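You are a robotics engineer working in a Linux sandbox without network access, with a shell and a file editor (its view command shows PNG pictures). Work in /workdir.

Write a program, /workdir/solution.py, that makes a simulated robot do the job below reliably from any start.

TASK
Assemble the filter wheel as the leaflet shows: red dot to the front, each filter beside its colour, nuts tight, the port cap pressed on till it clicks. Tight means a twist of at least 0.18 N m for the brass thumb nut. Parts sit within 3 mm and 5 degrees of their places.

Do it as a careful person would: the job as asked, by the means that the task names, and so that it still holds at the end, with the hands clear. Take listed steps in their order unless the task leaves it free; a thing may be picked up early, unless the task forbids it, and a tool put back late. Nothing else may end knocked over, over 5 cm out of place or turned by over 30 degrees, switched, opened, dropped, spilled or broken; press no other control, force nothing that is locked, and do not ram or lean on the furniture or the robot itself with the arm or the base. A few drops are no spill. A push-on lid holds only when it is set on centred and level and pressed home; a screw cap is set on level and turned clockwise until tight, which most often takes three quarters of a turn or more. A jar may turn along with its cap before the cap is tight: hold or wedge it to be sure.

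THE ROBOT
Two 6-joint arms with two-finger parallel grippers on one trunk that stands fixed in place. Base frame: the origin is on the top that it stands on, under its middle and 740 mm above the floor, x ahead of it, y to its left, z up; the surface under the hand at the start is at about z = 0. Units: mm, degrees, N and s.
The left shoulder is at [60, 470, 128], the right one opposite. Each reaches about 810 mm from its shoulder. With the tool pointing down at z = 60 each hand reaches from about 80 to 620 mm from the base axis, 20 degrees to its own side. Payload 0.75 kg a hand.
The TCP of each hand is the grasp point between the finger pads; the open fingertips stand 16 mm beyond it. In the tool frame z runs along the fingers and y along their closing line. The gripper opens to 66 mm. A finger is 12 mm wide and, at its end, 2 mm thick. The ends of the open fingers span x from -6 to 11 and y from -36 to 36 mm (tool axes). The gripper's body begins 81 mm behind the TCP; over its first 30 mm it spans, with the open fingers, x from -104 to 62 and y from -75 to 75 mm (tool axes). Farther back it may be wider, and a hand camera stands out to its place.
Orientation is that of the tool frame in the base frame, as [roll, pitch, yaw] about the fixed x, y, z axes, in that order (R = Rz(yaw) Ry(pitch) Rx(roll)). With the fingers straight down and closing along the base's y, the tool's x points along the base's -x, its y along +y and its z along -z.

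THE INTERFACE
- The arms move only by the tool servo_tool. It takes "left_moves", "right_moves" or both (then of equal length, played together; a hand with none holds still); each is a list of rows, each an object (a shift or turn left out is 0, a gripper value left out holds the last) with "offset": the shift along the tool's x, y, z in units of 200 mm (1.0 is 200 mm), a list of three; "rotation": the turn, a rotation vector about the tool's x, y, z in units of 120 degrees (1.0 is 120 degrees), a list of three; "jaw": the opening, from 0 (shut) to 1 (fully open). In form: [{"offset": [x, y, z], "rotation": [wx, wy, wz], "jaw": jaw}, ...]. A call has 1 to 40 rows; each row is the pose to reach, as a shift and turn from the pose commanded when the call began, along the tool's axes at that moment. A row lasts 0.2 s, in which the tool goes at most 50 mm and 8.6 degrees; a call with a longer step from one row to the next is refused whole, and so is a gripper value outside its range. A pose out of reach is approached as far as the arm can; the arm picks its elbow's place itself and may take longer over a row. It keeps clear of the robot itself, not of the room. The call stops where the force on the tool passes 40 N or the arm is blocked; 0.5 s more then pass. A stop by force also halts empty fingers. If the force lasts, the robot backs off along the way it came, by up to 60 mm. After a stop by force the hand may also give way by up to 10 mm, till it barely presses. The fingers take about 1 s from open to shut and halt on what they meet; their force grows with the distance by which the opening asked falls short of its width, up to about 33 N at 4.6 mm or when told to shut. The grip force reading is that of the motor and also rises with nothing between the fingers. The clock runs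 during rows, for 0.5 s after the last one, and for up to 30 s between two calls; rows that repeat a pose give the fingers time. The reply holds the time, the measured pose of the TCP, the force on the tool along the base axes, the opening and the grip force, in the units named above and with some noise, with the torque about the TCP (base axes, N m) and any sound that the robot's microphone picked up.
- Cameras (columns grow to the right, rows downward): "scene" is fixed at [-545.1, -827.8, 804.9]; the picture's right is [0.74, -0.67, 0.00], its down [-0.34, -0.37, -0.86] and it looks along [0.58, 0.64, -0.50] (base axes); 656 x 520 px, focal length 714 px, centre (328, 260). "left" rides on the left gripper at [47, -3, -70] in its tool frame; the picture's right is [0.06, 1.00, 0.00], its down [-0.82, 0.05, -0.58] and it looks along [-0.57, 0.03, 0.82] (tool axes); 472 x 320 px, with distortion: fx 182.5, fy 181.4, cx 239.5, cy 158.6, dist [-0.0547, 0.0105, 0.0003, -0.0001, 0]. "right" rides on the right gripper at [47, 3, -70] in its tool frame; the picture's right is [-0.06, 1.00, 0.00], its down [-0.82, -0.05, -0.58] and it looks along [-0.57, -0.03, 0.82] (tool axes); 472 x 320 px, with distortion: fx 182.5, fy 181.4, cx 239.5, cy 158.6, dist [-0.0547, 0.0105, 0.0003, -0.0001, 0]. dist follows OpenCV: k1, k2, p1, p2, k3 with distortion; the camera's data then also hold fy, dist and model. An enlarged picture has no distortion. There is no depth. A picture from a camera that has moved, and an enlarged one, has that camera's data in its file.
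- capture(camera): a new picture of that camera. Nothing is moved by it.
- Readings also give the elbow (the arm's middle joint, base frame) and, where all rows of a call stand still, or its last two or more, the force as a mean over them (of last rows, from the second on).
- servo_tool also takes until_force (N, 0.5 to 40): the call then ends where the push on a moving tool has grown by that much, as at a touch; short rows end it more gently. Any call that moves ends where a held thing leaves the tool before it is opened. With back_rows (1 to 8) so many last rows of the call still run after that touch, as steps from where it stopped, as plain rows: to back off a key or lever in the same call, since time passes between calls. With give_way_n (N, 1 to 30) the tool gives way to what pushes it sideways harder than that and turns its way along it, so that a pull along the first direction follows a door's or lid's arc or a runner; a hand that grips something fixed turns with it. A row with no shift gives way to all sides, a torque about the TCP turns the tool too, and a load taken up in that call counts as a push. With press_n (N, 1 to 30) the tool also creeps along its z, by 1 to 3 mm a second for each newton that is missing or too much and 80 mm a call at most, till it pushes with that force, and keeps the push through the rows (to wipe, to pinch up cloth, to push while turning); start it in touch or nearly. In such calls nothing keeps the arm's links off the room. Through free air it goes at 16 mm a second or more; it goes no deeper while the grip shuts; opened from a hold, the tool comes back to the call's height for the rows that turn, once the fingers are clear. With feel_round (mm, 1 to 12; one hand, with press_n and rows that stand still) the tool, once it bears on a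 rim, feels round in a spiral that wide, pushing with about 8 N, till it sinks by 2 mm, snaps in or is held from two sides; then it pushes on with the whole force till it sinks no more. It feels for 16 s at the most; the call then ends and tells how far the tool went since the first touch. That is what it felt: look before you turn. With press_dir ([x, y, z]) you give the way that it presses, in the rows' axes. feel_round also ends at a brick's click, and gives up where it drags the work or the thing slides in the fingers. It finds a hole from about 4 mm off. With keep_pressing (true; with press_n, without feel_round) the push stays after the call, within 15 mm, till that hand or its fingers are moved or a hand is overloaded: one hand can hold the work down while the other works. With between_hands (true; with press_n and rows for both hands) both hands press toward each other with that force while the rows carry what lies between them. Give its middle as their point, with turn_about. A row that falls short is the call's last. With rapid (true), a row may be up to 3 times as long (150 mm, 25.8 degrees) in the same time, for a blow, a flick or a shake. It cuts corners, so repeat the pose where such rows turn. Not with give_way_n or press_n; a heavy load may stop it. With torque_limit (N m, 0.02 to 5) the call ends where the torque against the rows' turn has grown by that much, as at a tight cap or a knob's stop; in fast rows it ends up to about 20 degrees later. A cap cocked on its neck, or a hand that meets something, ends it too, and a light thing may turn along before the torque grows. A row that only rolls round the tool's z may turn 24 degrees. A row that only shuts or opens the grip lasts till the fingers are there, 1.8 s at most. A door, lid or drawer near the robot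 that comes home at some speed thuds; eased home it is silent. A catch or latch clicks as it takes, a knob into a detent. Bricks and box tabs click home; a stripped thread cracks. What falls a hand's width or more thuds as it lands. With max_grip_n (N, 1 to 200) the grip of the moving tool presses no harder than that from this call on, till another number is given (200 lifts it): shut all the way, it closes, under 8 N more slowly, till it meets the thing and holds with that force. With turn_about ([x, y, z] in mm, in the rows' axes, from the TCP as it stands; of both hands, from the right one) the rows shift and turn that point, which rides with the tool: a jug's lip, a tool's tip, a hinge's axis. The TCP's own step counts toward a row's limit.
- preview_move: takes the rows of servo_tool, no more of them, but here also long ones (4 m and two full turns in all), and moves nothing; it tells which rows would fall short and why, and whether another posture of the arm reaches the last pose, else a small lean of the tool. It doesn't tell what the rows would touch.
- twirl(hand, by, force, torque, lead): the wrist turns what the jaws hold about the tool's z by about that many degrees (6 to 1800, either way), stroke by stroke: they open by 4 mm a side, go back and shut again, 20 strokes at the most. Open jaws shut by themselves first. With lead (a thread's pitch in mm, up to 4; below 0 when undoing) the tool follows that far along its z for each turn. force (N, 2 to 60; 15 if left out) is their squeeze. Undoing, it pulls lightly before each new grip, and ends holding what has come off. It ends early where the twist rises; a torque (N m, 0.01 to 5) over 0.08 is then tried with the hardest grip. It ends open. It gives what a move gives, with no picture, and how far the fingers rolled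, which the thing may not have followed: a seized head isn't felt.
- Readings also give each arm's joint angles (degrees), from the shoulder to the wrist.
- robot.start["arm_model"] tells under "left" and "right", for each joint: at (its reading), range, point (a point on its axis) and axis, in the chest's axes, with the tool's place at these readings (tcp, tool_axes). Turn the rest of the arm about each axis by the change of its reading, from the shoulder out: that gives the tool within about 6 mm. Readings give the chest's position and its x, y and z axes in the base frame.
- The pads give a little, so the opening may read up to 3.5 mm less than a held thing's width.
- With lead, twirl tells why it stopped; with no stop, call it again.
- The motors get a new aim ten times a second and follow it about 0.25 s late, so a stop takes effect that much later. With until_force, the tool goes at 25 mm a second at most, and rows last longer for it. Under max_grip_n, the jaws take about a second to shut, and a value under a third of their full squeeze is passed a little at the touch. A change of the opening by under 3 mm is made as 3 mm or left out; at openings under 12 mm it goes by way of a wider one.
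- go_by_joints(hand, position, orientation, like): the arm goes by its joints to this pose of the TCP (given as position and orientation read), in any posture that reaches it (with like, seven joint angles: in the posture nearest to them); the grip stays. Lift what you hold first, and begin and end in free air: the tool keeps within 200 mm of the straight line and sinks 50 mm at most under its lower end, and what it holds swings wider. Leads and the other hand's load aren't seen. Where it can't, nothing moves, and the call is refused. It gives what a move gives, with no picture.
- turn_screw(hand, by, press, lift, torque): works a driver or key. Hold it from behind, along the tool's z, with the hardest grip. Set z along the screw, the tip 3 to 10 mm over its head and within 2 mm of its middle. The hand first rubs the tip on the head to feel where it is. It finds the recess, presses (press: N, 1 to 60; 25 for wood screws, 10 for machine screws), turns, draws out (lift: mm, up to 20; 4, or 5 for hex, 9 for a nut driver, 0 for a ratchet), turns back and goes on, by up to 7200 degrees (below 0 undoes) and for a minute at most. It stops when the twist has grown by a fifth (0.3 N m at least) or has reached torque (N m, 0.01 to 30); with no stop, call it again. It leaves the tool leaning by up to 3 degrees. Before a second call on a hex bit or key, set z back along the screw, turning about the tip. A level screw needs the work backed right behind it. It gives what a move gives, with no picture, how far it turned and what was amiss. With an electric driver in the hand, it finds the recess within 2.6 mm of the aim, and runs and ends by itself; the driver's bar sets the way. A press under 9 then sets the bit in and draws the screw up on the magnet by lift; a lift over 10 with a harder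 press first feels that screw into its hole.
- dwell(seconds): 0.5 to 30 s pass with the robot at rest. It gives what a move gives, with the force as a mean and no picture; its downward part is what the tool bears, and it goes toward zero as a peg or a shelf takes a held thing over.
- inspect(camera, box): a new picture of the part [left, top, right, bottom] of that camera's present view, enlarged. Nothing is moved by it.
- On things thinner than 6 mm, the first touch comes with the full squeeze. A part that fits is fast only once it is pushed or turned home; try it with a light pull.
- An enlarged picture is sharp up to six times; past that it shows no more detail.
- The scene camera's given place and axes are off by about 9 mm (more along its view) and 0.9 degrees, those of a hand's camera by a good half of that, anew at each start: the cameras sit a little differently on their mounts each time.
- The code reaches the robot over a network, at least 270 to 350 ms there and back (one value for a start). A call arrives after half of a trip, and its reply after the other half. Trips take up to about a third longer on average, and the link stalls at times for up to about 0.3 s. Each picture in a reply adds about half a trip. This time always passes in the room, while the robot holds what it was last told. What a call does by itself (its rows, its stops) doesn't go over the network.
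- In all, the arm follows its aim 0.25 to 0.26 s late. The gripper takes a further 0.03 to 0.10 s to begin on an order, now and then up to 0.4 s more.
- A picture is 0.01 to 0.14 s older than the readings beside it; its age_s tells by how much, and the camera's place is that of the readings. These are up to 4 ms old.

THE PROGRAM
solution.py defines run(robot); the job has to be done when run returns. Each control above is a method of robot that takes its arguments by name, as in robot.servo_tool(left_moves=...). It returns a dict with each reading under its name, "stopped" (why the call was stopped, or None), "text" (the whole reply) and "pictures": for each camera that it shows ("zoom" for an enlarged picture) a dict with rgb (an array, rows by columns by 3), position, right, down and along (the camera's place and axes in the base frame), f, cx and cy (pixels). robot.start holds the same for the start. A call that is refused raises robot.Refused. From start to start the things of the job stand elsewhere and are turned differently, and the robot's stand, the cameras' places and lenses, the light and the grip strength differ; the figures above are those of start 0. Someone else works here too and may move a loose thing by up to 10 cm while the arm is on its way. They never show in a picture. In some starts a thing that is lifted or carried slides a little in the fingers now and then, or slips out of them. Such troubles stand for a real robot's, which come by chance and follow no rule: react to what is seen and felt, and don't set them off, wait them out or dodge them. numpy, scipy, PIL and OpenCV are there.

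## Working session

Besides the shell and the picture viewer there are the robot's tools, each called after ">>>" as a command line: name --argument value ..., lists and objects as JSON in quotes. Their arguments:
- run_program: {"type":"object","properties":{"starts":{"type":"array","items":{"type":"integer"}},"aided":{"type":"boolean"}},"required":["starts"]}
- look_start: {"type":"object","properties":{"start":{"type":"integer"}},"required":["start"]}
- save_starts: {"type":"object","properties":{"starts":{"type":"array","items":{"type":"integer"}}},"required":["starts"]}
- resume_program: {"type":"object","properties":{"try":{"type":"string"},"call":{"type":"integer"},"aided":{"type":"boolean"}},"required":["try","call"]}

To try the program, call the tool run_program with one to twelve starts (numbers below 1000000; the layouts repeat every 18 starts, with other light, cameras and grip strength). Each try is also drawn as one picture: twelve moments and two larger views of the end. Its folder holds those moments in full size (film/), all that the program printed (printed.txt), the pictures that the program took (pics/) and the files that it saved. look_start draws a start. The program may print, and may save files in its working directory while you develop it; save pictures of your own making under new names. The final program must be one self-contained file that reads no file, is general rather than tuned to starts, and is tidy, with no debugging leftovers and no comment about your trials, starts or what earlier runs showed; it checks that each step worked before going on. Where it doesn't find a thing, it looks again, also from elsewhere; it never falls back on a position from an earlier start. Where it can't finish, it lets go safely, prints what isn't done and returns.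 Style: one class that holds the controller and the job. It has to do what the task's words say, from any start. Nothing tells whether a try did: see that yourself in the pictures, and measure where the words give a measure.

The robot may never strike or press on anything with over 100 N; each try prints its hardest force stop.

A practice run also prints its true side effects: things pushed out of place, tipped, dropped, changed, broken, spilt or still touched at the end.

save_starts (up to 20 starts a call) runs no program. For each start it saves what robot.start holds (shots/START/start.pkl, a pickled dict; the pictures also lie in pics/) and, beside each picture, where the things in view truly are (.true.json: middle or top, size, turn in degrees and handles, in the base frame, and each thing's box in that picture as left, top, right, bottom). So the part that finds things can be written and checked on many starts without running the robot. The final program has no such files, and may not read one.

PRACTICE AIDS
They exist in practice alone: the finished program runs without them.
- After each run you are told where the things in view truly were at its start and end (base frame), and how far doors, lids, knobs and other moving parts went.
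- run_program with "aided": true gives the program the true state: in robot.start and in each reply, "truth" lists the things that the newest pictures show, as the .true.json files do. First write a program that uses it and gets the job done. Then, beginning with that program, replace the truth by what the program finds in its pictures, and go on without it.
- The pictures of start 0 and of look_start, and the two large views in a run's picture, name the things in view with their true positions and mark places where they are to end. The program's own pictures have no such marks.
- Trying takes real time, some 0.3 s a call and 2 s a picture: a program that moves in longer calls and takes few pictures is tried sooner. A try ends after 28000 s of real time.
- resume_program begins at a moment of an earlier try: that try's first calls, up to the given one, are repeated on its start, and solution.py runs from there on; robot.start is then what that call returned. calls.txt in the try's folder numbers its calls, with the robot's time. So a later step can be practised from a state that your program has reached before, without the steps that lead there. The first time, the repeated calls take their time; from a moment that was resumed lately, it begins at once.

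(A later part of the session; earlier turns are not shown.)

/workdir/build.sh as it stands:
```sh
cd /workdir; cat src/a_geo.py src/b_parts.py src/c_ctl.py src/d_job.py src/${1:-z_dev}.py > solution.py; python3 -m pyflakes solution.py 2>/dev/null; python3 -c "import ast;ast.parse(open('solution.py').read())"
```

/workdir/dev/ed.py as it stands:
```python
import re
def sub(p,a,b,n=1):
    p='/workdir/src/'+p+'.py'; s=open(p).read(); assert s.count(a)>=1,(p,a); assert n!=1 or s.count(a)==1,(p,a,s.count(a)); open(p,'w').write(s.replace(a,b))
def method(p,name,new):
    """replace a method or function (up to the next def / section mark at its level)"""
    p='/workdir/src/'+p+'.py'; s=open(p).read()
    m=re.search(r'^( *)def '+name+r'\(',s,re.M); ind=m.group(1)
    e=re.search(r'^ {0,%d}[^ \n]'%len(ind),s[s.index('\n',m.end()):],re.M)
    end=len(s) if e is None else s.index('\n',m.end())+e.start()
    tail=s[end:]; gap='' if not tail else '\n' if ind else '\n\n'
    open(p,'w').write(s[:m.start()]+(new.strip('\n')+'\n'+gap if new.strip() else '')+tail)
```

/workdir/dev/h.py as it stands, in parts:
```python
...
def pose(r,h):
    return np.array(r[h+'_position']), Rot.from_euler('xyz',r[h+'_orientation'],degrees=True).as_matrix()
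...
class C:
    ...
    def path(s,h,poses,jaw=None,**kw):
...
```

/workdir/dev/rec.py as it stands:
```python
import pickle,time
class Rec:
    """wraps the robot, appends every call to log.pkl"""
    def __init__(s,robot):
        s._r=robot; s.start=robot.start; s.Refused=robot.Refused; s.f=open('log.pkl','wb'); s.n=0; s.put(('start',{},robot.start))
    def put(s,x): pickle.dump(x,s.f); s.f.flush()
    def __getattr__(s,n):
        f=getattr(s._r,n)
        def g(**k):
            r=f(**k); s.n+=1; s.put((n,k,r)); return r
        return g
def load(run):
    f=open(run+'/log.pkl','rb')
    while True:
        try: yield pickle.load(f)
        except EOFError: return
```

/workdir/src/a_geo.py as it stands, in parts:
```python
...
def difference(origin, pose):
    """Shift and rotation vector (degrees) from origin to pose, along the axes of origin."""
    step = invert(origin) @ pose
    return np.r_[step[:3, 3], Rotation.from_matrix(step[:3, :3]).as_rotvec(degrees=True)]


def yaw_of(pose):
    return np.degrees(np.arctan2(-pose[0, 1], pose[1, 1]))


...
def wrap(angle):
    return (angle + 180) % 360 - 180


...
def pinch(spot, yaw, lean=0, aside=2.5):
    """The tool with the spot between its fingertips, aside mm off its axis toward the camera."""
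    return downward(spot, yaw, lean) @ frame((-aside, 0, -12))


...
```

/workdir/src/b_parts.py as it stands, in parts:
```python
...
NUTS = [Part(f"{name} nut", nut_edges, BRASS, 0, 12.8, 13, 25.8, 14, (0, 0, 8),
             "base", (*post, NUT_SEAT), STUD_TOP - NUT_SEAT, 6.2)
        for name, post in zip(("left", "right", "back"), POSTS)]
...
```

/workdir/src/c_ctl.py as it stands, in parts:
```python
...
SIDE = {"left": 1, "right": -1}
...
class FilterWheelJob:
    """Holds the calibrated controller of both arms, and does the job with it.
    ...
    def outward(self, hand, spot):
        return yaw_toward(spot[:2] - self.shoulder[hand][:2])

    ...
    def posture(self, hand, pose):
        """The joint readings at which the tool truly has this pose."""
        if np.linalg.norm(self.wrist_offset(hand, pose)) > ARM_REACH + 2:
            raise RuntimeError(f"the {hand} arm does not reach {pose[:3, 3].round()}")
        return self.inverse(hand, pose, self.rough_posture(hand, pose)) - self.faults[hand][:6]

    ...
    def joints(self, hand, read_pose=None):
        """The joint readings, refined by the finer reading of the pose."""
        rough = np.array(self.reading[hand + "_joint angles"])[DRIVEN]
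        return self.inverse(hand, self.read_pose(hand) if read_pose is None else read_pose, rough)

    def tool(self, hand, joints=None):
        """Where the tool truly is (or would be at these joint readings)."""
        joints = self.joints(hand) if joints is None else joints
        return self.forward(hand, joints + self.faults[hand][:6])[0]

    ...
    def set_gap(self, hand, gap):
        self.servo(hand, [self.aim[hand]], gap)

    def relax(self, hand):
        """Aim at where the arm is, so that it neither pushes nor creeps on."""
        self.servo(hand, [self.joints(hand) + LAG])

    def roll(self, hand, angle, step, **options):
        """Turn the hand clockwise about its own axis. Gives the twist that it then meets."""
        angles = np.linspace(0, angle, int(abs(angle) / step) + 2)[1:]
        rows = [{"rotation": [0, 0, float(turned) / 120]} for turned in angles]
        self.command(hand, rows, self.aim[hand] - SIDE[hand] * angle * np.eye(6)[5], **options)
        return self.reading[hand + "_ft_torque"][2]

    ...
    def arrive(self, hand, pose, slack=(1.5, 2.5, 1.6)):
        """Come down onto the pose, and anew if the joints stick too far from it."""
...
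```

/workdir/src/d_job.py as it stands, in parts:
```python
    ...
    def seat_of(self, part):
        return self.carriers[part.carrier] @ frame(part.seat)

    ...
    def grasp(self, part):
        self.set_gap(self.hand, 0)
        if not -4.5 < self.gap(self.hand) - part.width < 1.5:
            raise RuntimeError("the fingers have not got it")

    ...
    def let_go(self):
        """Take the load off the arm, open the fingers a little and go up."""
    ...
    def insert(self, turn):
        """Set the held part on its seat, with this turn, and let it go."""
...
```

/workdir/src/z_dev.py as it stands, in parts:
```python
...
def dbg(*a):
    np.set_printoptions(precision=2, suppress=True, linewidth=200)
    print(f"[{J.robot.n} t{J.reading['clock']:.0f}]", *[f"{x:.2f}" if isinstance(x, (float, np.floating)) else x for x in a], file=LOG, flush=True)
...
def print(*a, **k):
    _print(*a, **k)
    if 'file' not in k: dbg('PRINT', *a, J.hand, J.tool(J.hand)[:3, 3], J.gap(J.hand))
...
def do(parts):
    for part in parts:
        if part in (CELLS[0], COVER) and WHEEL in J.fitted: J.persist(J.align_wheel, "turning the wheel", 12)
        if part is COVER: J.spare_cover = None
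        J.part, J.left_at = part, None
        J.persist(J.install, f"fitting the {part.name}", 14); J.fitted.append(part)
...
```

>>> run_program --starts '[180,181,183,187,191,193,194,195,196,197]'

```text
start 180: the program ran to its end; ended at 1630 s after 904 calls; force stops 0; side effects: none; picture: runs/023_start180/film.png
truly, at the start (base frame, mm): thrust bush middle [86.0, 71.0, 5.0], turned 100.0 degrees; pocket wheel middle [311.0, -110.0, 11.0], turned -8.0 degrees; red filter cell middle [448.0, 153.0, 8.0], turned -43.0 degrees; orange filter cell middle [153.0, 42.0, 8.0], turned -167.0 degrees; yellow filter cell middle [384.0, -358.0, 8.0], turned 164.0 degrees; green filter cell middle [427.0, -34.0, 8.0], turned 69.0 degrees; teal filter cell middle [175.0, -139.0, 8.0], turned 147.0 degrees; blue filter cell middle [454.0, -117.0, 8.0], turned -176.0 degrees; purple filter cell middle [452.0, 19.0, 8.0], turned 36.0 degrees; grey filter cell middle [117.0, -210.0, 8.0], turned 13.0 degrees; clear wheel cover middle [165.0, 233.0, 13.0], turned 154.0 degrees; brass thumb nut middle [400.0, 187.0, 7.0], turned -99.0 degrees; brass thumb nut middle [349.0, 239.0, 7.0], turned -92.0 degrees; brass thumb nut middle [317.0, 374.0, 7.0], turned -89.0 degrees; port cap middle [381.0, 314.0, 6.0], turned -68.0 degrees; filter wheel leaflet middle [599.0, 75.0, 133.0], turned -90.0 degrees
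truly, at the end (base frame, mm): pocket wheel middle [305.0, 75.0, 47.0], turned -90.0 degrees; red filter cell middle [263.0, 75.0, 46.0], turned -21.0 degrees; orange filter cell middle [275.0, 45.0, 46.0], turned -79.0 degrees; yellow filter cell middle [305.0, 33.0, 46.0], turned -135.0 degrees; green filter cell middle [334.0, 45.0, 46.0], turned -54.0 degrees; teal filter cell middle [346.0, 75.0, 46.0], turned 59.0 degrees; blue filter cell middle [335.0, 104.0, 46.0], turned -131.0 degrees; purple filter cell middle [305.0, 117.0, 46.0], turned 107.0 degrees; grey filter cell middle [275.0, 105.0, 46.0], turned -21.0 degrees; clear wheel cover middle [307.0, 75.0, 75.0], turned -90.0 degrees; brass thumb nut middle [243.0, 137.0, 73.0], turned -56.0 degrees; brass thumb nut middle [373.0, 75.0, 73.0], turned 177.0 degrees; brass thumb nut middle [243.0, 13.0, 73.0], turned -78.0 degrees; port cap middle [263.0, 76.0, 75.0], turned -169.0 degrees; beam splitter head middle [310.0, 425.0, 21.0], turned -90.0 degrees; screen clip middle [225.0, 420.0, 13.0], turned -90.0 degrees
The filter wheel is assembled.
15 cpu 68

start 181: the program ran to its end; ended at 1585 s after 868 calls; force stops 0; side effects: none; picture: runs/023_start181/film.png
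truly, at the start (base frame, mm): thrust bush middle [466.0, 34.0, 5.0], turned -103.0 degrees; pocket wheel middle [248.0, -110.0, 11.0], turned 132.0 degrees; red filter cell middle [389.0, -86.0, 8.0], turned -80.0 degrees; orange filter cell middle [467.0, -166.0, 8.0], turned 99.0 degrees; yellow filter cell middle [131.0, -249.0, 8.0], turned 106.0 degrees; green filter cell middle [361.0, 170.0, 8.0], turned 172.0 degrees; teal filter cell middle [383.0, -192.0, 8.0], turned -151.0 degrees; blue filter cell middle [370.0, -266.0, 8.0], turned 175.0 degrees; purple filter cell middle [436.0, 169.0, 8.0], turned -116.0 degrees; grey filter cell middle [456.0, -237.0, 8.0], turned -118.0 degrees; clear wheel cover middle [138.0, 221.0, 13.0], turned 37.0 degrees; brass thumb nut middle [350.0, 283.0, 7.0], turned -98.0 degrees; brass thumb nut middle [390.0, 224.0, 7.0], turned -119.0 degrees; brass thumb nut middle [299.0, 269.0, 7.0], turned -89.0 degrees; port cap middle [356.0, 346.0, 6.0], turned -115.0 degrees; filter wheel leaflet middle [602.0, 64.0, 133.0], turned -91.0 degrees
truly, at the end (base frame, mm): pocket wheel middle [305.0, 75.0, 47.0], turned -90.0 degrees; red filter cell middle [263.0, 75.0, 46.0], turned -65.0 degrees; orange filter cell middle [275.0, 45.0, 46.0], turned 91.0 degrees; yellow filter cell middle [305.0, 33.0, 46.0], turned 106.0 degrees; green filter cell middle [334.0, 45.0, 46.0], turned -47.0 degrees; teal filter cell middle [347.0, 74.0, 46.0], turned 149.0 degrees; blue filter cell middle [335.0, 104.0, 46.0], turned -155.0 degrees; purple filter cell middle [305.0, 117.0, 46.0], turned 152.0 degrees; grey filter cell middle [275.0, 105.0, 46.0], turned -34.0 degrees; clear wheel cover middle [308.0, 74.0, 75.0],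 turned -90.0 degrees; brass thumb nut middle [243.0, 13.0, 73.0], turned 141.0 degrees; brass thumb nut middle [243.0, 137.0, 73.0], turned -116.0 degrees; brass thumb nut middle [373.0, 75.0, 73.0], turned -156.0 degrees; port cap middle [264.0, 74.0, 75.0], turned -136.0 degrees; beam splitter head middle [310.0, 425.0, 21.0], turned -90.0 degrees; screen clip middle [225.0, 420.0, 13.0], turned -90.0 degrees
The filter wheel is assembled.
15 cpu 66

start 183: the program ran to its end; ended at 1730 s after 914 calls; force stops 0; side effects: none; picture: runs/023_start183/film.png
truly, at the start (base frame, mm): thrust bush middle [459.0, -274.0, 5.0], turned 119.0 degrees; pocket wheel middle [306.0, -140.0, 11.0], turned -75.0 degrees; red filter cell middle [156.0, 90.0, 8.0], turned -16.0 degrees; orange filter cell middle [186.0, -274.0, 8.0], turned 29.0 degrees; yellow filter cell middle [300.0, -341.0, 8.0], turned 7.0 degrees; green filter cell middle [389.0, -245.0, 8.0], turned -149.0 degrees; teal filter cell middle [553.0, -215.0, 8.0], turned -48.0 degrees; blue filter cell middle [442.0, -129.0, 8.0], turned 149.0 degrees; purple filter cell middle [453.0, 21.0, 8.0], turned 68.0 degrees; grey filter cell middle [452.0, 99.0, 8.0], turned 84.0 degrees; clear wheel cover middle [137.0, 241.0, 13.0], turned -167.0 degrees; brass thumb nut middle [283.0, 179.0, 7.0], turned -7.0 degrees; brass thumb nut middle [270.0, 295.0, 7.0], turned 41.0 degrees; brass thumb nut middle [418.0, 367.0, 7.0], turned -75.0 degrees; port cap middle [428.0, 230.0, 6.0], turned -118.0 degrees; filter wheel leaflet middle [599.0, 75.0, 133.0], turned -90.0 degrees
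truly, at the end (base frame, mm): pocket wheel middle [305.0, 75.0, 47.0], turned -90.0 degrees; red filter cell middle [263.0, 75.0, 46.0], turned -37.0 degrees; orange filter cell middle [275.0, 45.0, 46.0], turned 127.0 degrees; yellow filter cell middle [305.0, 33.0, 46.0], turned 47.0 degrees; green filter cell middle [335.0, 46.0, 46.0], turned -125.0 degrees; teal filter cell middle [347.0, 74.0, 46.0], turned -28.0 degrees; blue filter cell middle [335.0, 104.0, 46.0], turned -147.0 degrees; purple filter cell middle [305.0, 116.0, 46.0], turned 137.0 degrees; grey filter cell middle [276.0, 104.0, 46.0], turned -36.0 degrees; clear wheel cover middle [306.0, 75.0, 75.0], turned -90.0 degrees; brass thumb nut middle [243.0, 13.0, 73.0], turned -15.0 degrees; brass thumb nut middle [243.0, 137.0, 73.0], turned 73.0 degrees; brass thumb nut middle [373.0, 75.0, 73.0], turned -108.0 degrees; port cap middle [262.0, 75.0, 75.0], turned -107.0 degrees; beam splitter head middle [310.0, 425.0, 21.0], turned -90.0 degrees; screen clip middle [225.0, 420.0, 13.0], turned -90.0 degrees
fitting the wheel: the fingers have not got it
The filter wheel is assembled.
15 cpu 74

start 187: the program ran to its end; ended at 1549 s after 833 calls; force stops 0; side effects: none; picture: runs/023_start187/film.png
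truly, at the start (base frame, mm): thrust bush middle [492.0, -393.0, 5.0], turned 82.0 degrees; pocket wheel middle [179.0, -180.0, 11.0], turned -52.0 degrees; red filter cell middle [392.0, -176.0, 8.0], turned 48.0 degrees; orange filter cell middle [137.0, -334.0, 8.0], turned 19.0 degrees; yellow filter cell middle [430.0, -252.0, 8.0], turned -161.0 degrees; green filter cell middle [159.0, 59.0, 8.0], turned -111.0 degrees; teal filter cell middle [223.0, -368.0, 8.0], turned -132.0 degrees; blue filter cell middle [440.0, -35.0, 8.0], turned 53.0 degrees; purple filter cell middle [341.0, -374.0, 8.0], turned -175.0 degrees; grey filter cell middle [390.0, 79.0, 8.0], turned -129.0 degrees; clear wheel cover middle [270.0, 175.0, 13.0], turned -92.0 degrees; brass thumb nut middle [423.0, 26.0, 7.0], turned 132.0 degrees; brass thumb nut middle [457.0, 120.0, 7.0], turned -106.0 degrees; brass thumb nut middle [424.0, 223.0, 7.0], turned -77.0 degrees; port cap middle [407.0, 173.0, 6.0], turned -98.0 degrees; mirror head middle [396.0, 405.0, 23.0], turned -90.0 degrees
truly, at the end (base frame, mm): pocket wheel middle [305.0, -25.0, 47.0], turned -90.0 degrees; red filter cell middle [263.0, -25.0, 46.0], turned 60.0 degrees; orange filter cell middle [275.0, -55.0, 46.0], turned -50.0 degrees; yellow filter cell middle [305.0, -67.0, 46.0], turned 30.0 degrees; green filter cell middle [335.0, -55.0, 46.0], turned -70.0 degrees; teal filter cell middle [346.0, -26.0, 46.0], turned -79.0 degrees; blue filter cell middle [335.0, 4.0, 46.0], turned 69.0 degrees; purple filter cell middle [305.0, 17.0, 46.0], turned 4.0 degrees; grey filter cell middle [275.0, 4.0, 46.0], turned -8.0 degrees; clear wheel cover middle [307.0, -25.0, 75.0], turned -90.0 degrees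; brass thumb nut middle [373.0, -25.0, 73.0], turned -74.0 degrees; brass thumb nut middle [243.0, -87.0, 73.0], turned 72.0 degrees; brass thumb nut middle [243.0, 37.0, 73.0], turned -59.0 degrees; port cap middle [263.0, -25.0, 75.0], turned -68.0 degrees; screen clip middle [225.0, 320.0, 13.0], turned -90.0 degrees; mirror head middle [396.0, 325.0, 23.0], turned -90.0 degrees
fitting the blue cell: the fingers have not got it
The filter wheel is assembled.
15 cpu 61

start 191: the program ran to its end; ended at 1525 s after 847 calls; force stops 0; side effects: none; picture: runs/023_start191/film.png
truly, at the start (base frame, mm): thrust bush middle [396.0, -178.0, 5.0], turned 179.0 degrees; pocket wheel middle [186.0, -110.0, 11.0], turned -20.0 degrees; red filter cell middle [409.0, -103.0, 8.0], turned -114.0 degrees; orange filter cell middle [442.0, -197.0, 8.0], turned -178.0 degrees; yellow filter cell middle [297.0, -107.0, 8.0], turned -142.0 degrees; green filter cell middle [182.0, 97.0, 8.0], turned 83.0 degrees; teal filter cell middle [305.0, -213.0, 8.0], turned 170.0 degrees; blue filter cell middle [445.0, -25.0, 8.0], turned 161.0 degrees; purple filter cell middle [502.0, -236.0, 8.0], turned 153.0 degrees; grey filter cell middle [106.0, 80.0, 8.0], turned -147.0 degrees; clear wheel cover middle [169.0, 232.0, 13.0], turned -37.0 degrees; brass thumb nut middle [416.0, 163.0, 7.0], turned 83.0 degrees; brass thumb nut middle [310.0, 247.0, 7.0], turned -68.0 degrees; brass thumb nut middle [395.0, 294.0, 7.0], turned -86.0 degrees; port cap middle [364.0, 232.0, 6.0], turned -105.0 degrees; filter wheel leaflet middle [600.0, 76.0, 133.0], turned -90.0 degrees
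truly, at the end (base frame, mm): pocket wheel middle [305.0, 75.0, 47.0], turned -90.0 degrees; red filter cell middle [264.0, 75.0, 46.0], turned -114.0 degrees; orange filter cell middle [276.0, 46.0, 46.0], turned 151.0 degrees; yellow filter cell middle [305.0, 33.0, 46.0], turned -107.0 degrees; green filter cell middle [335.0, 45.0, 46.0], turned 172.0 degrees; teal filter cell middle [348.0, 75.0, 46.0], turned -171.0 degrees; blue filter cell middle [335.0, 104.0, 46.0], turned 139.0 degrees; purple filter cell middle [305.0, 117.0, 46.0], turned -143.0 degrees; grey filter cell middle [276.0, 104.0, 46.0], turned 172.0 degrees; clear wheel cover middle [306.0, 76.0, 75.0], turned -90.0 degrees; brass thumb nut middle [243.0, 13.0, 73.0], turned 119.0 degrees; brass thumb nut middle [373.0, 75.0, 73.0], turned -125.0 degrees; brass thumb nut middle [243.0, 137.0, 73.0], turned -59.0 degrees; port cap middle [262.0, 76.0, 75.0], turned -124.0 degrees; beam splitter head middle [310.0, 425.0, 21.0], turned -90.0 degrees; screen clip middle [225.0, 420.0, 13.0], turned -90.0 degrees
The filter wheel is assembled.
15 cpu 69

start 193: the program ran to its end; ended at 1517 s after 829 calls; force stops 0; side effects: none; picture: runs/023_start193/film.png
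truly, at the start (base frame, mm): thrust bush middle [451.0, -287.0, 5.0], turned 159.0 degrees; pocket wheel middle [241.0, -302.0, 11.0], turned -120.0 degrees; red filter cell middle [392.0, -445.0, 8.0], turned 102.0 degrees; orange filter cell middle [380.0, -306.0, 8.0], turned 43.0 degrees; yellow filter cell middle [410.0, -82.0, 8.0], turned -158.0 degrees; green filter cell middle [297.0, -498.0, 8.0], turned -4.0 degrees; teal filter cell middle [483.0, -342.0, 8.0], turned 168.0 degrees; blue filter cell middle [424.0, -221.0, 8.0], turned 156.0 degrees; purple filter cell middle [171.0, -113.0, 8.0], turned -49.0 degrees; grey filter cell middle [372.0, 77.0, 8.0], turned 103.0 degrees; clear wheel cover middle [205.0, 83.0, 13.0], turned 81.0 degrees; brass thumb nut middle [351.0, 4.0, 7.0], turned -28.0 degrees; brass thumb nut middle [350.0, 126.0, 7.0], turned -77.0 degrees; brass thumb nut middle [404.0, 144.0, 7.0], turned -109.0 degrees; port cap middle [424.0, 3.0, 6.0], turned 82.0 degrees; beam splitter head middle [310.0, 225.0, 21.0], turned -90.0 degrees
truly, at the end (base frame, mm): pocket wheel middle [305.0, -125.0, 47.0], turned -89.0 degrees; red filter cell middle [264.0, -126.0, 46.0], turned -146.0 degrees; orange filter cell middle [276.0, -155.0, 46.0], turned -157.0 degrees; yellow filter cell middle [306.0, -167.0, 46.0], turned -150.0 degrees; green filter cell middle [335.0, -155.0, 46.0], turned 96.0 degrees; teal filter cell middle [347.0, -125.0, 46.0], turned 38.0 degrees; blue filter cell middle [334.0, -95.0, 46.0], turned -93.0 degrees; purple filter cell middle [305.0, -83.0, 46.0], turned -76.0 degrees; grey filter cell middle [275.0, -96.0, 46.0], turned 23.0 degrees; clear wheel cover middle [307.0, -125.0, 75.0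], turned -90.0 degrees; brass thumb nut middle [373.0, -125.0, 73.0], turned -39.0 degrees; brass thumb nut middle [243.0, -63.0, 73.0], turned -150.0 degrees; brass thumb nut middle [243.0, -187.0, 73.0], turned -83.0 degrees; port cap middle [263.0, -125.0, 75.0], turned 161.0 degrees; diode laser head middle [224.0, 305.0, 21.0], turned -90.0 degrees; beam splitter head middle [310.0, 305.0, 21.0], turned -90.0 degrees
The filter wheel is assembled.
15 cpu 66

start 194: the program ran to its end; ended at 1704 s after 946 calls; force stops 0; side effects: none; picture: runs/023_start194/film.png
truly, at the start (base frame, mm): thrust bush middle [156.0, 68.0, 5.0], turned 72.0 degrees; pocket wheel middle [200.0, -101.0, 11.0], turned -58.0 degrees; red filter cell middle [372.0, -167.0, 8.0], turned 134.0 degrees; orange filter cell middle [408.0, -282.0, 8.0], turned -35.0 degrees; green filter cell middle [353.0, -222.0, 8.0], turned 163.0 degrees; teal filter cell middle [428.0, -70.0, 8.0], turned 52.0 degrees; blue filter cell middle [485.0, -228.0, 8.0], turned 117.0 degrees; purple filter cell middle [419.0, 71.0, 8.0], turned -47.0 degrees; grey filter cell middle [250.0, -249.0, 8.0], turned 178.0 degrees; clear wheel cover middle [257.0, 290.0, 13.0], turned 5.0 degrees; brass thumb nut middle [456.0, 207.0, 7.0], turned -117.0 degrees; brass thumb nut middle [418.0, 275.0, 7.0], turned -92.0 degrees; brass thumb nut middle [374.0, 216.0, 7.0], turned 117.0 degrees; port cap middle [424.0, 326.0, 6.0], turned -88.0 degrees; filter wheel leaflet middle [600.0, 77.0, 133.0], turned -90.0 degrees; beam splitter head middle [310.0, 425.0, 21.0], turned -90.0 degrees
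truly, at the end (base frame, mm): pocket wheel middle [305.0, 75.0, 47.0], turned -90.0 degrees; red filter cell middle [263.0, 74.0, 46.0], turned 178.0 degrees; orange filter cell middle [275.0, 45.0, 46.0], turned -42.0 degrees; yellow filter cell middle [305.0, 33.0, 46.0], turned 151.0 degrees; green filter cell middle [335.0, 45.0, 46.0], turned 141.0 degrees; teal filter cell middle [347.0, 75.0, 46.0], turned -12.0 degrees; blue filter cell middle [335.0, 104.0, 46.0], turned 138.0 degrees; purple filter cell middle [305.0, 116.0, 46.0], turned -15.0 degrees; grey filter cell middle [275.0, 104.0, 46.0], turned -96.0 degrees; clear wheel cover middle [306.0, 74.0, 75.0], turned -90.0 degrees; brass thumb nut middle [243.0, 13.0, 73.0], turned -118.0 degrees; brass thumb nut middle [243.0, 137.0, 73.0], turned 173.0 degrees; brass thumb nut middle [373.0, 75.0, 73.0], turned 56.0 degrees; port cap middle [262.0, 74.0, 75.0], turned -87.0 degrees; beam splitter head middle [310.0, 425.0, 21.0], turned -90.0 degrees; screen clip middle [225.0, 420.0, 13.0], turned -90.0 degrees
fitting the bush: the fingers have not got it
The filter wheel is assembled.
15 cpu 72

start 195: the program ran to its end; ended at 1631 s after 903 calls; force stops 0; side effects: none; picture: runs/023_start195/film.png
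truly, at the start (base frame, mm): thrust bush middle [342.0, -210.0, 5.0], turned -57.0 degrees; pocket wheel middle [149.0, -66.0, 11.0], turned 177.0 degrees; red filter cell middle [405.0, -169.0, 8.0], turned -105.0 degrees; orange filter cell middle [307.0, -313.0, 8.0], turned -143.0 degrees; yellow filter cell middle [533.0, -164.0, 8.0], turned 61.0 degrees; green filter cell middle [379.0, 219.0, 8.0], turned 30.0 degrees; teal filter cell middle [170.0, 46.0, 8.0], turned 122.0 degrees; blue filter cell middle [403.0, 7.0, 8.0], turned 110.0 degrees; purple filter cell middle [377.0, -314.0, 8.0], turned -31.0 degrees; grey filter cell middle [294.0, 198.0, 8.0], turned -126.0 degrees; clear wheel cover middle [142.0, 254.0, 13.0], turned 40.0 degrees; brass thumb nut middle [411.0, 133.0, 7.0], turned 63.0 degrees; brass thumb nut middle [344.0, 280.0, 7.0], turned -72.0 degrees; brass thumb nut middle [426.0, 369.0, 7.0], turned -67.0 degrees; port cap middle [462.0, 309.0, 6.0], turned -91.0 degrees; filter wheel leaflet middle [597.0, 95.0, 133.0], turned -91.0 degrees
truly, at the end (base frame, mm): pocket wheel middle [305.0, 75.0, 47.0], turned -90.0 degrees; red filter cell middle [263.0, 75.0, 46.0], turned -85.0 degrees; orange filter cell middle [276.0, 45.0, 46.0], turned -104.0 degrees; yellow filter cell middle [305.0, 33.0, 46.0], turned 158.0 degrees; green filter cell middle [335.0, 45.0, 46.0], turned -91.0 degrees; teal filter cell middle [347.0, 75.0, 46.0], turned -149.0 degrees; blue filter cell middle [335.0, 104.0, 46.0], turned 89.0 degrees; purple filter cell middle [306.0, 116.0, 46.0], turned 62.0 degrees; grey filter cell middle [276.0, 104.0, 46.0], turned 90.0 degrees; clear wheel cover middle [307.0, 74.0, 75.0], turned -90.0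 degrees; brass thumb nut middle [243.0, 13.0, 73.0], turned 154.0 degrees; brass thumb nut middle [243.0, 137.0, 73.0], turned -153.0 degrees; brass thumb nut middle [373.0, 75.0, 73.0], turned -127.0 degrees; port cap middle [263.0, 74.0, 75.0], turned 8.0 degrees; beam splitter head middle [310.0, 425.0, 21.0], turned -90.0 degrees; screen clip middle [225.0, 420.0, 13.0], turned -90.0 degrees
fitting the purple cell: the fingers have not got it
The filter wheel is assembled.
15 cpu 71

start 196: the program ran to its end; ended at 1704 s after 933 calls; force stops 0; side effects: none; picture: runs/023_start196/film.png
truly, at the start (base frame, mm): thrust bush middle [289.0, -251.0, 5.0], turned 158.0 degrees; pocket wheel middle [261.0, -86.0, 11.0], turned 4.0 degrees; red filter cell middle [359.0, -86.0, 8.0], turned -158.0 degrees; orange filter cell middle [171.0, 41.0, 8.0], turned -101.0 degrees; yellow filter cell middle [466.0, -174.0, 8.0], turned -128.0 degrees; green filter cell middle [230.0, -203.0, 8.0], turned -97.0 degrees; teal filter cell middle [366.0, -303.0, 8.0], turned -123.0 degrees; blue filter cell middle [361.0, -143.0, 8.0], turned 94.0 degrees; purple filter cell middle [43.0, -95.0, 8.0], turned -173.0 degrees; grey filter cell middle [420.0, -117.0, 8.0], turned 116.0 degrees; clear wheel cover middle [238.0, 287.0, 13.0], turned -88.0 degrees; brass thumb nut middle [426.0, 211.0, 7.0], turned -43.0 degrees; brass thumb nut middle [359.0, 202.0, 7.0], turned -116.0 degrees; brass thumb nut middle [457.0, 358.0, 7.0], turned -18.0 degrees; port cap middle [393.0, 291.0, 6.0], turned -100.0 degrees; filter wheel leaflet middle [605.0, 103.0, 133.0], turned -90.0 degrees
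truly, at the end (base frame, mm): pocket wheel middle [305.0, 75.0, 47.0], turned -90.0 degrees; red filter cell middle [264.0, 74.0, 46.0], turned 171.0 degrees; orange filter cell middle [276.0, 45.0, 46.0], turned -122.0 degrees; yellow filter cell middle [305.0, 33.0, 46.0], turned -101.0 degrees; green filter cell middle [335.0, 45.0, 46.0], turned 140.0 degrees; teal filter cell middle [347.0, 75.0, 46.0], turned 146.0 degrees; blue filter cell middle [335.0, 104.0, 46.0], turned -165.0 degrees; purple filter cell middle [305.0, 116.0, 46.0], turned 175.0 degrees; grey filter cell middle [276.0, 104.0, 46.0], turned -155.0 degrees; clear wheel cover middle [308.0, 74.0, 75.0], turned -90.0 degrees; brass thumb nut middle [243.0, 137.0, 73.0], turned -101.0 degrees; brass thumb nut middle [373.0, 75.0, 73.0], turned -69.0 degrees; brass thumb nut middle [243.0, 13.0, 73.0], turned -79.0 degrees; port cap middle [264.0, 74.0, 75.0], turned -180.0 degrees; beam splitter head middle [310.0, 425.0, 21.0], turned -90.0 degrees; mirror head middle [396.0, 425.0, 23.0], turned -90.0 degrees
The filter wheel is assembled.
15 cpu 67

start 197: the program ran to its end; ended at 1693 s after 935 calls; force stops 0; side effects: none; picture: runs/023_start197/film.png
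truly, at the start (base frame, mm): thrust bush middle [430.0, 81.0, 5.0], turned 72.0 degrees; pocket wheel middle [151.0, -53.0, 11.0], turned -21.0 degrees; red filter cell middle [314.0, -357.0, 8.0], turned 102.0 degrees; orange filter cell middle [366.0, -108.0, 8.0], turned 43.0 degrees; yellow filter cell middle [232.0, -260.0, 8.0], turned -81.0 degrees; green filter cell middle [385.0, -54.0, 8.0], turned -63.0 degrees; teal filter cell middle [382.0, -304.0, 8.0], turned 98.0 degrees; blue filter cell middle [326.0, -171.0, 8.0], turned -162.0 degrees; purple filter cell middle [466.0, -189.0, 8.0], turned 140.0 degrees; grey filter cell middle [465.0, -95.0, 8.0], turned 23.0 degrees; clear wheel cover middle [106.0, 218.0, 13.0], turned 58.0 degrees; brass thumb nut middle [453.0, 127.0, 7.0], turned -99.0 degrees; brass thumb nut middle [347.0, 318.0, 7.0], turned -104.0 degrees; brass thumb nut middle [455.0, 218.0, 7.0], turned -106.0 degrees; port cap middle [371.0, 239.0, 6.0], turned -87.0 degrees; filter wheel leaflet middle [599.0, 75.0, 133.0], turned -90.0 degrees
truly, at the end (base frame, mm): pocket wheel middle [305.0, 75.0, 47.0], turned -90.0 degrees; red filter cell middle [263.0, 75.0, 46.0], turned 173.0 degrees; orange filter cell middle [275.0, 45.0, 46.0], turned 56.0 degrees; yellow filter cell middle [305.0, 33.0, 46.0], turned -11.0 degrees; green filter cell middle [335.0, 45.0, 46.0], turned 90.0 degrees; teal filter cell middle [347.0, 75.0, 46.0], turned 21.0 degrees; blue filter cell middle [335.0, 104.0, 46.0], turned -144.0 degrees; purple filter cell middle [305.0, 116.0, 46.0], turned -145.0 degrees; grey filter cell middle [275.0, 105.0, 46.0], turned 173.0 degrees; clear wheel cover middle [306.0, 76.0, 75.0], turned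 -90.0 degrees; brass thumb nut middle [373.0, 75.0, 73.0], turned -30.0 degrees; brass thumb nut middle [243.0, 137.0, 73.0], turned -100.0 degrees; brass thumb nut middle [243.0, 13.0, 73.0], turned -73.0 degrees; port cap middle [262.0, 76.0, 75.0], turned -145.0 degrees; beam splitter head middle [310.0, 425.0, 21.0], turned -90.0 degrees; screen clip middle [225.0, 420.0, 13.0], turned -90.0 degrees
fitting the wheel: the fingers have not got it
The filter wheel is assembled.
15 cpu 77
```

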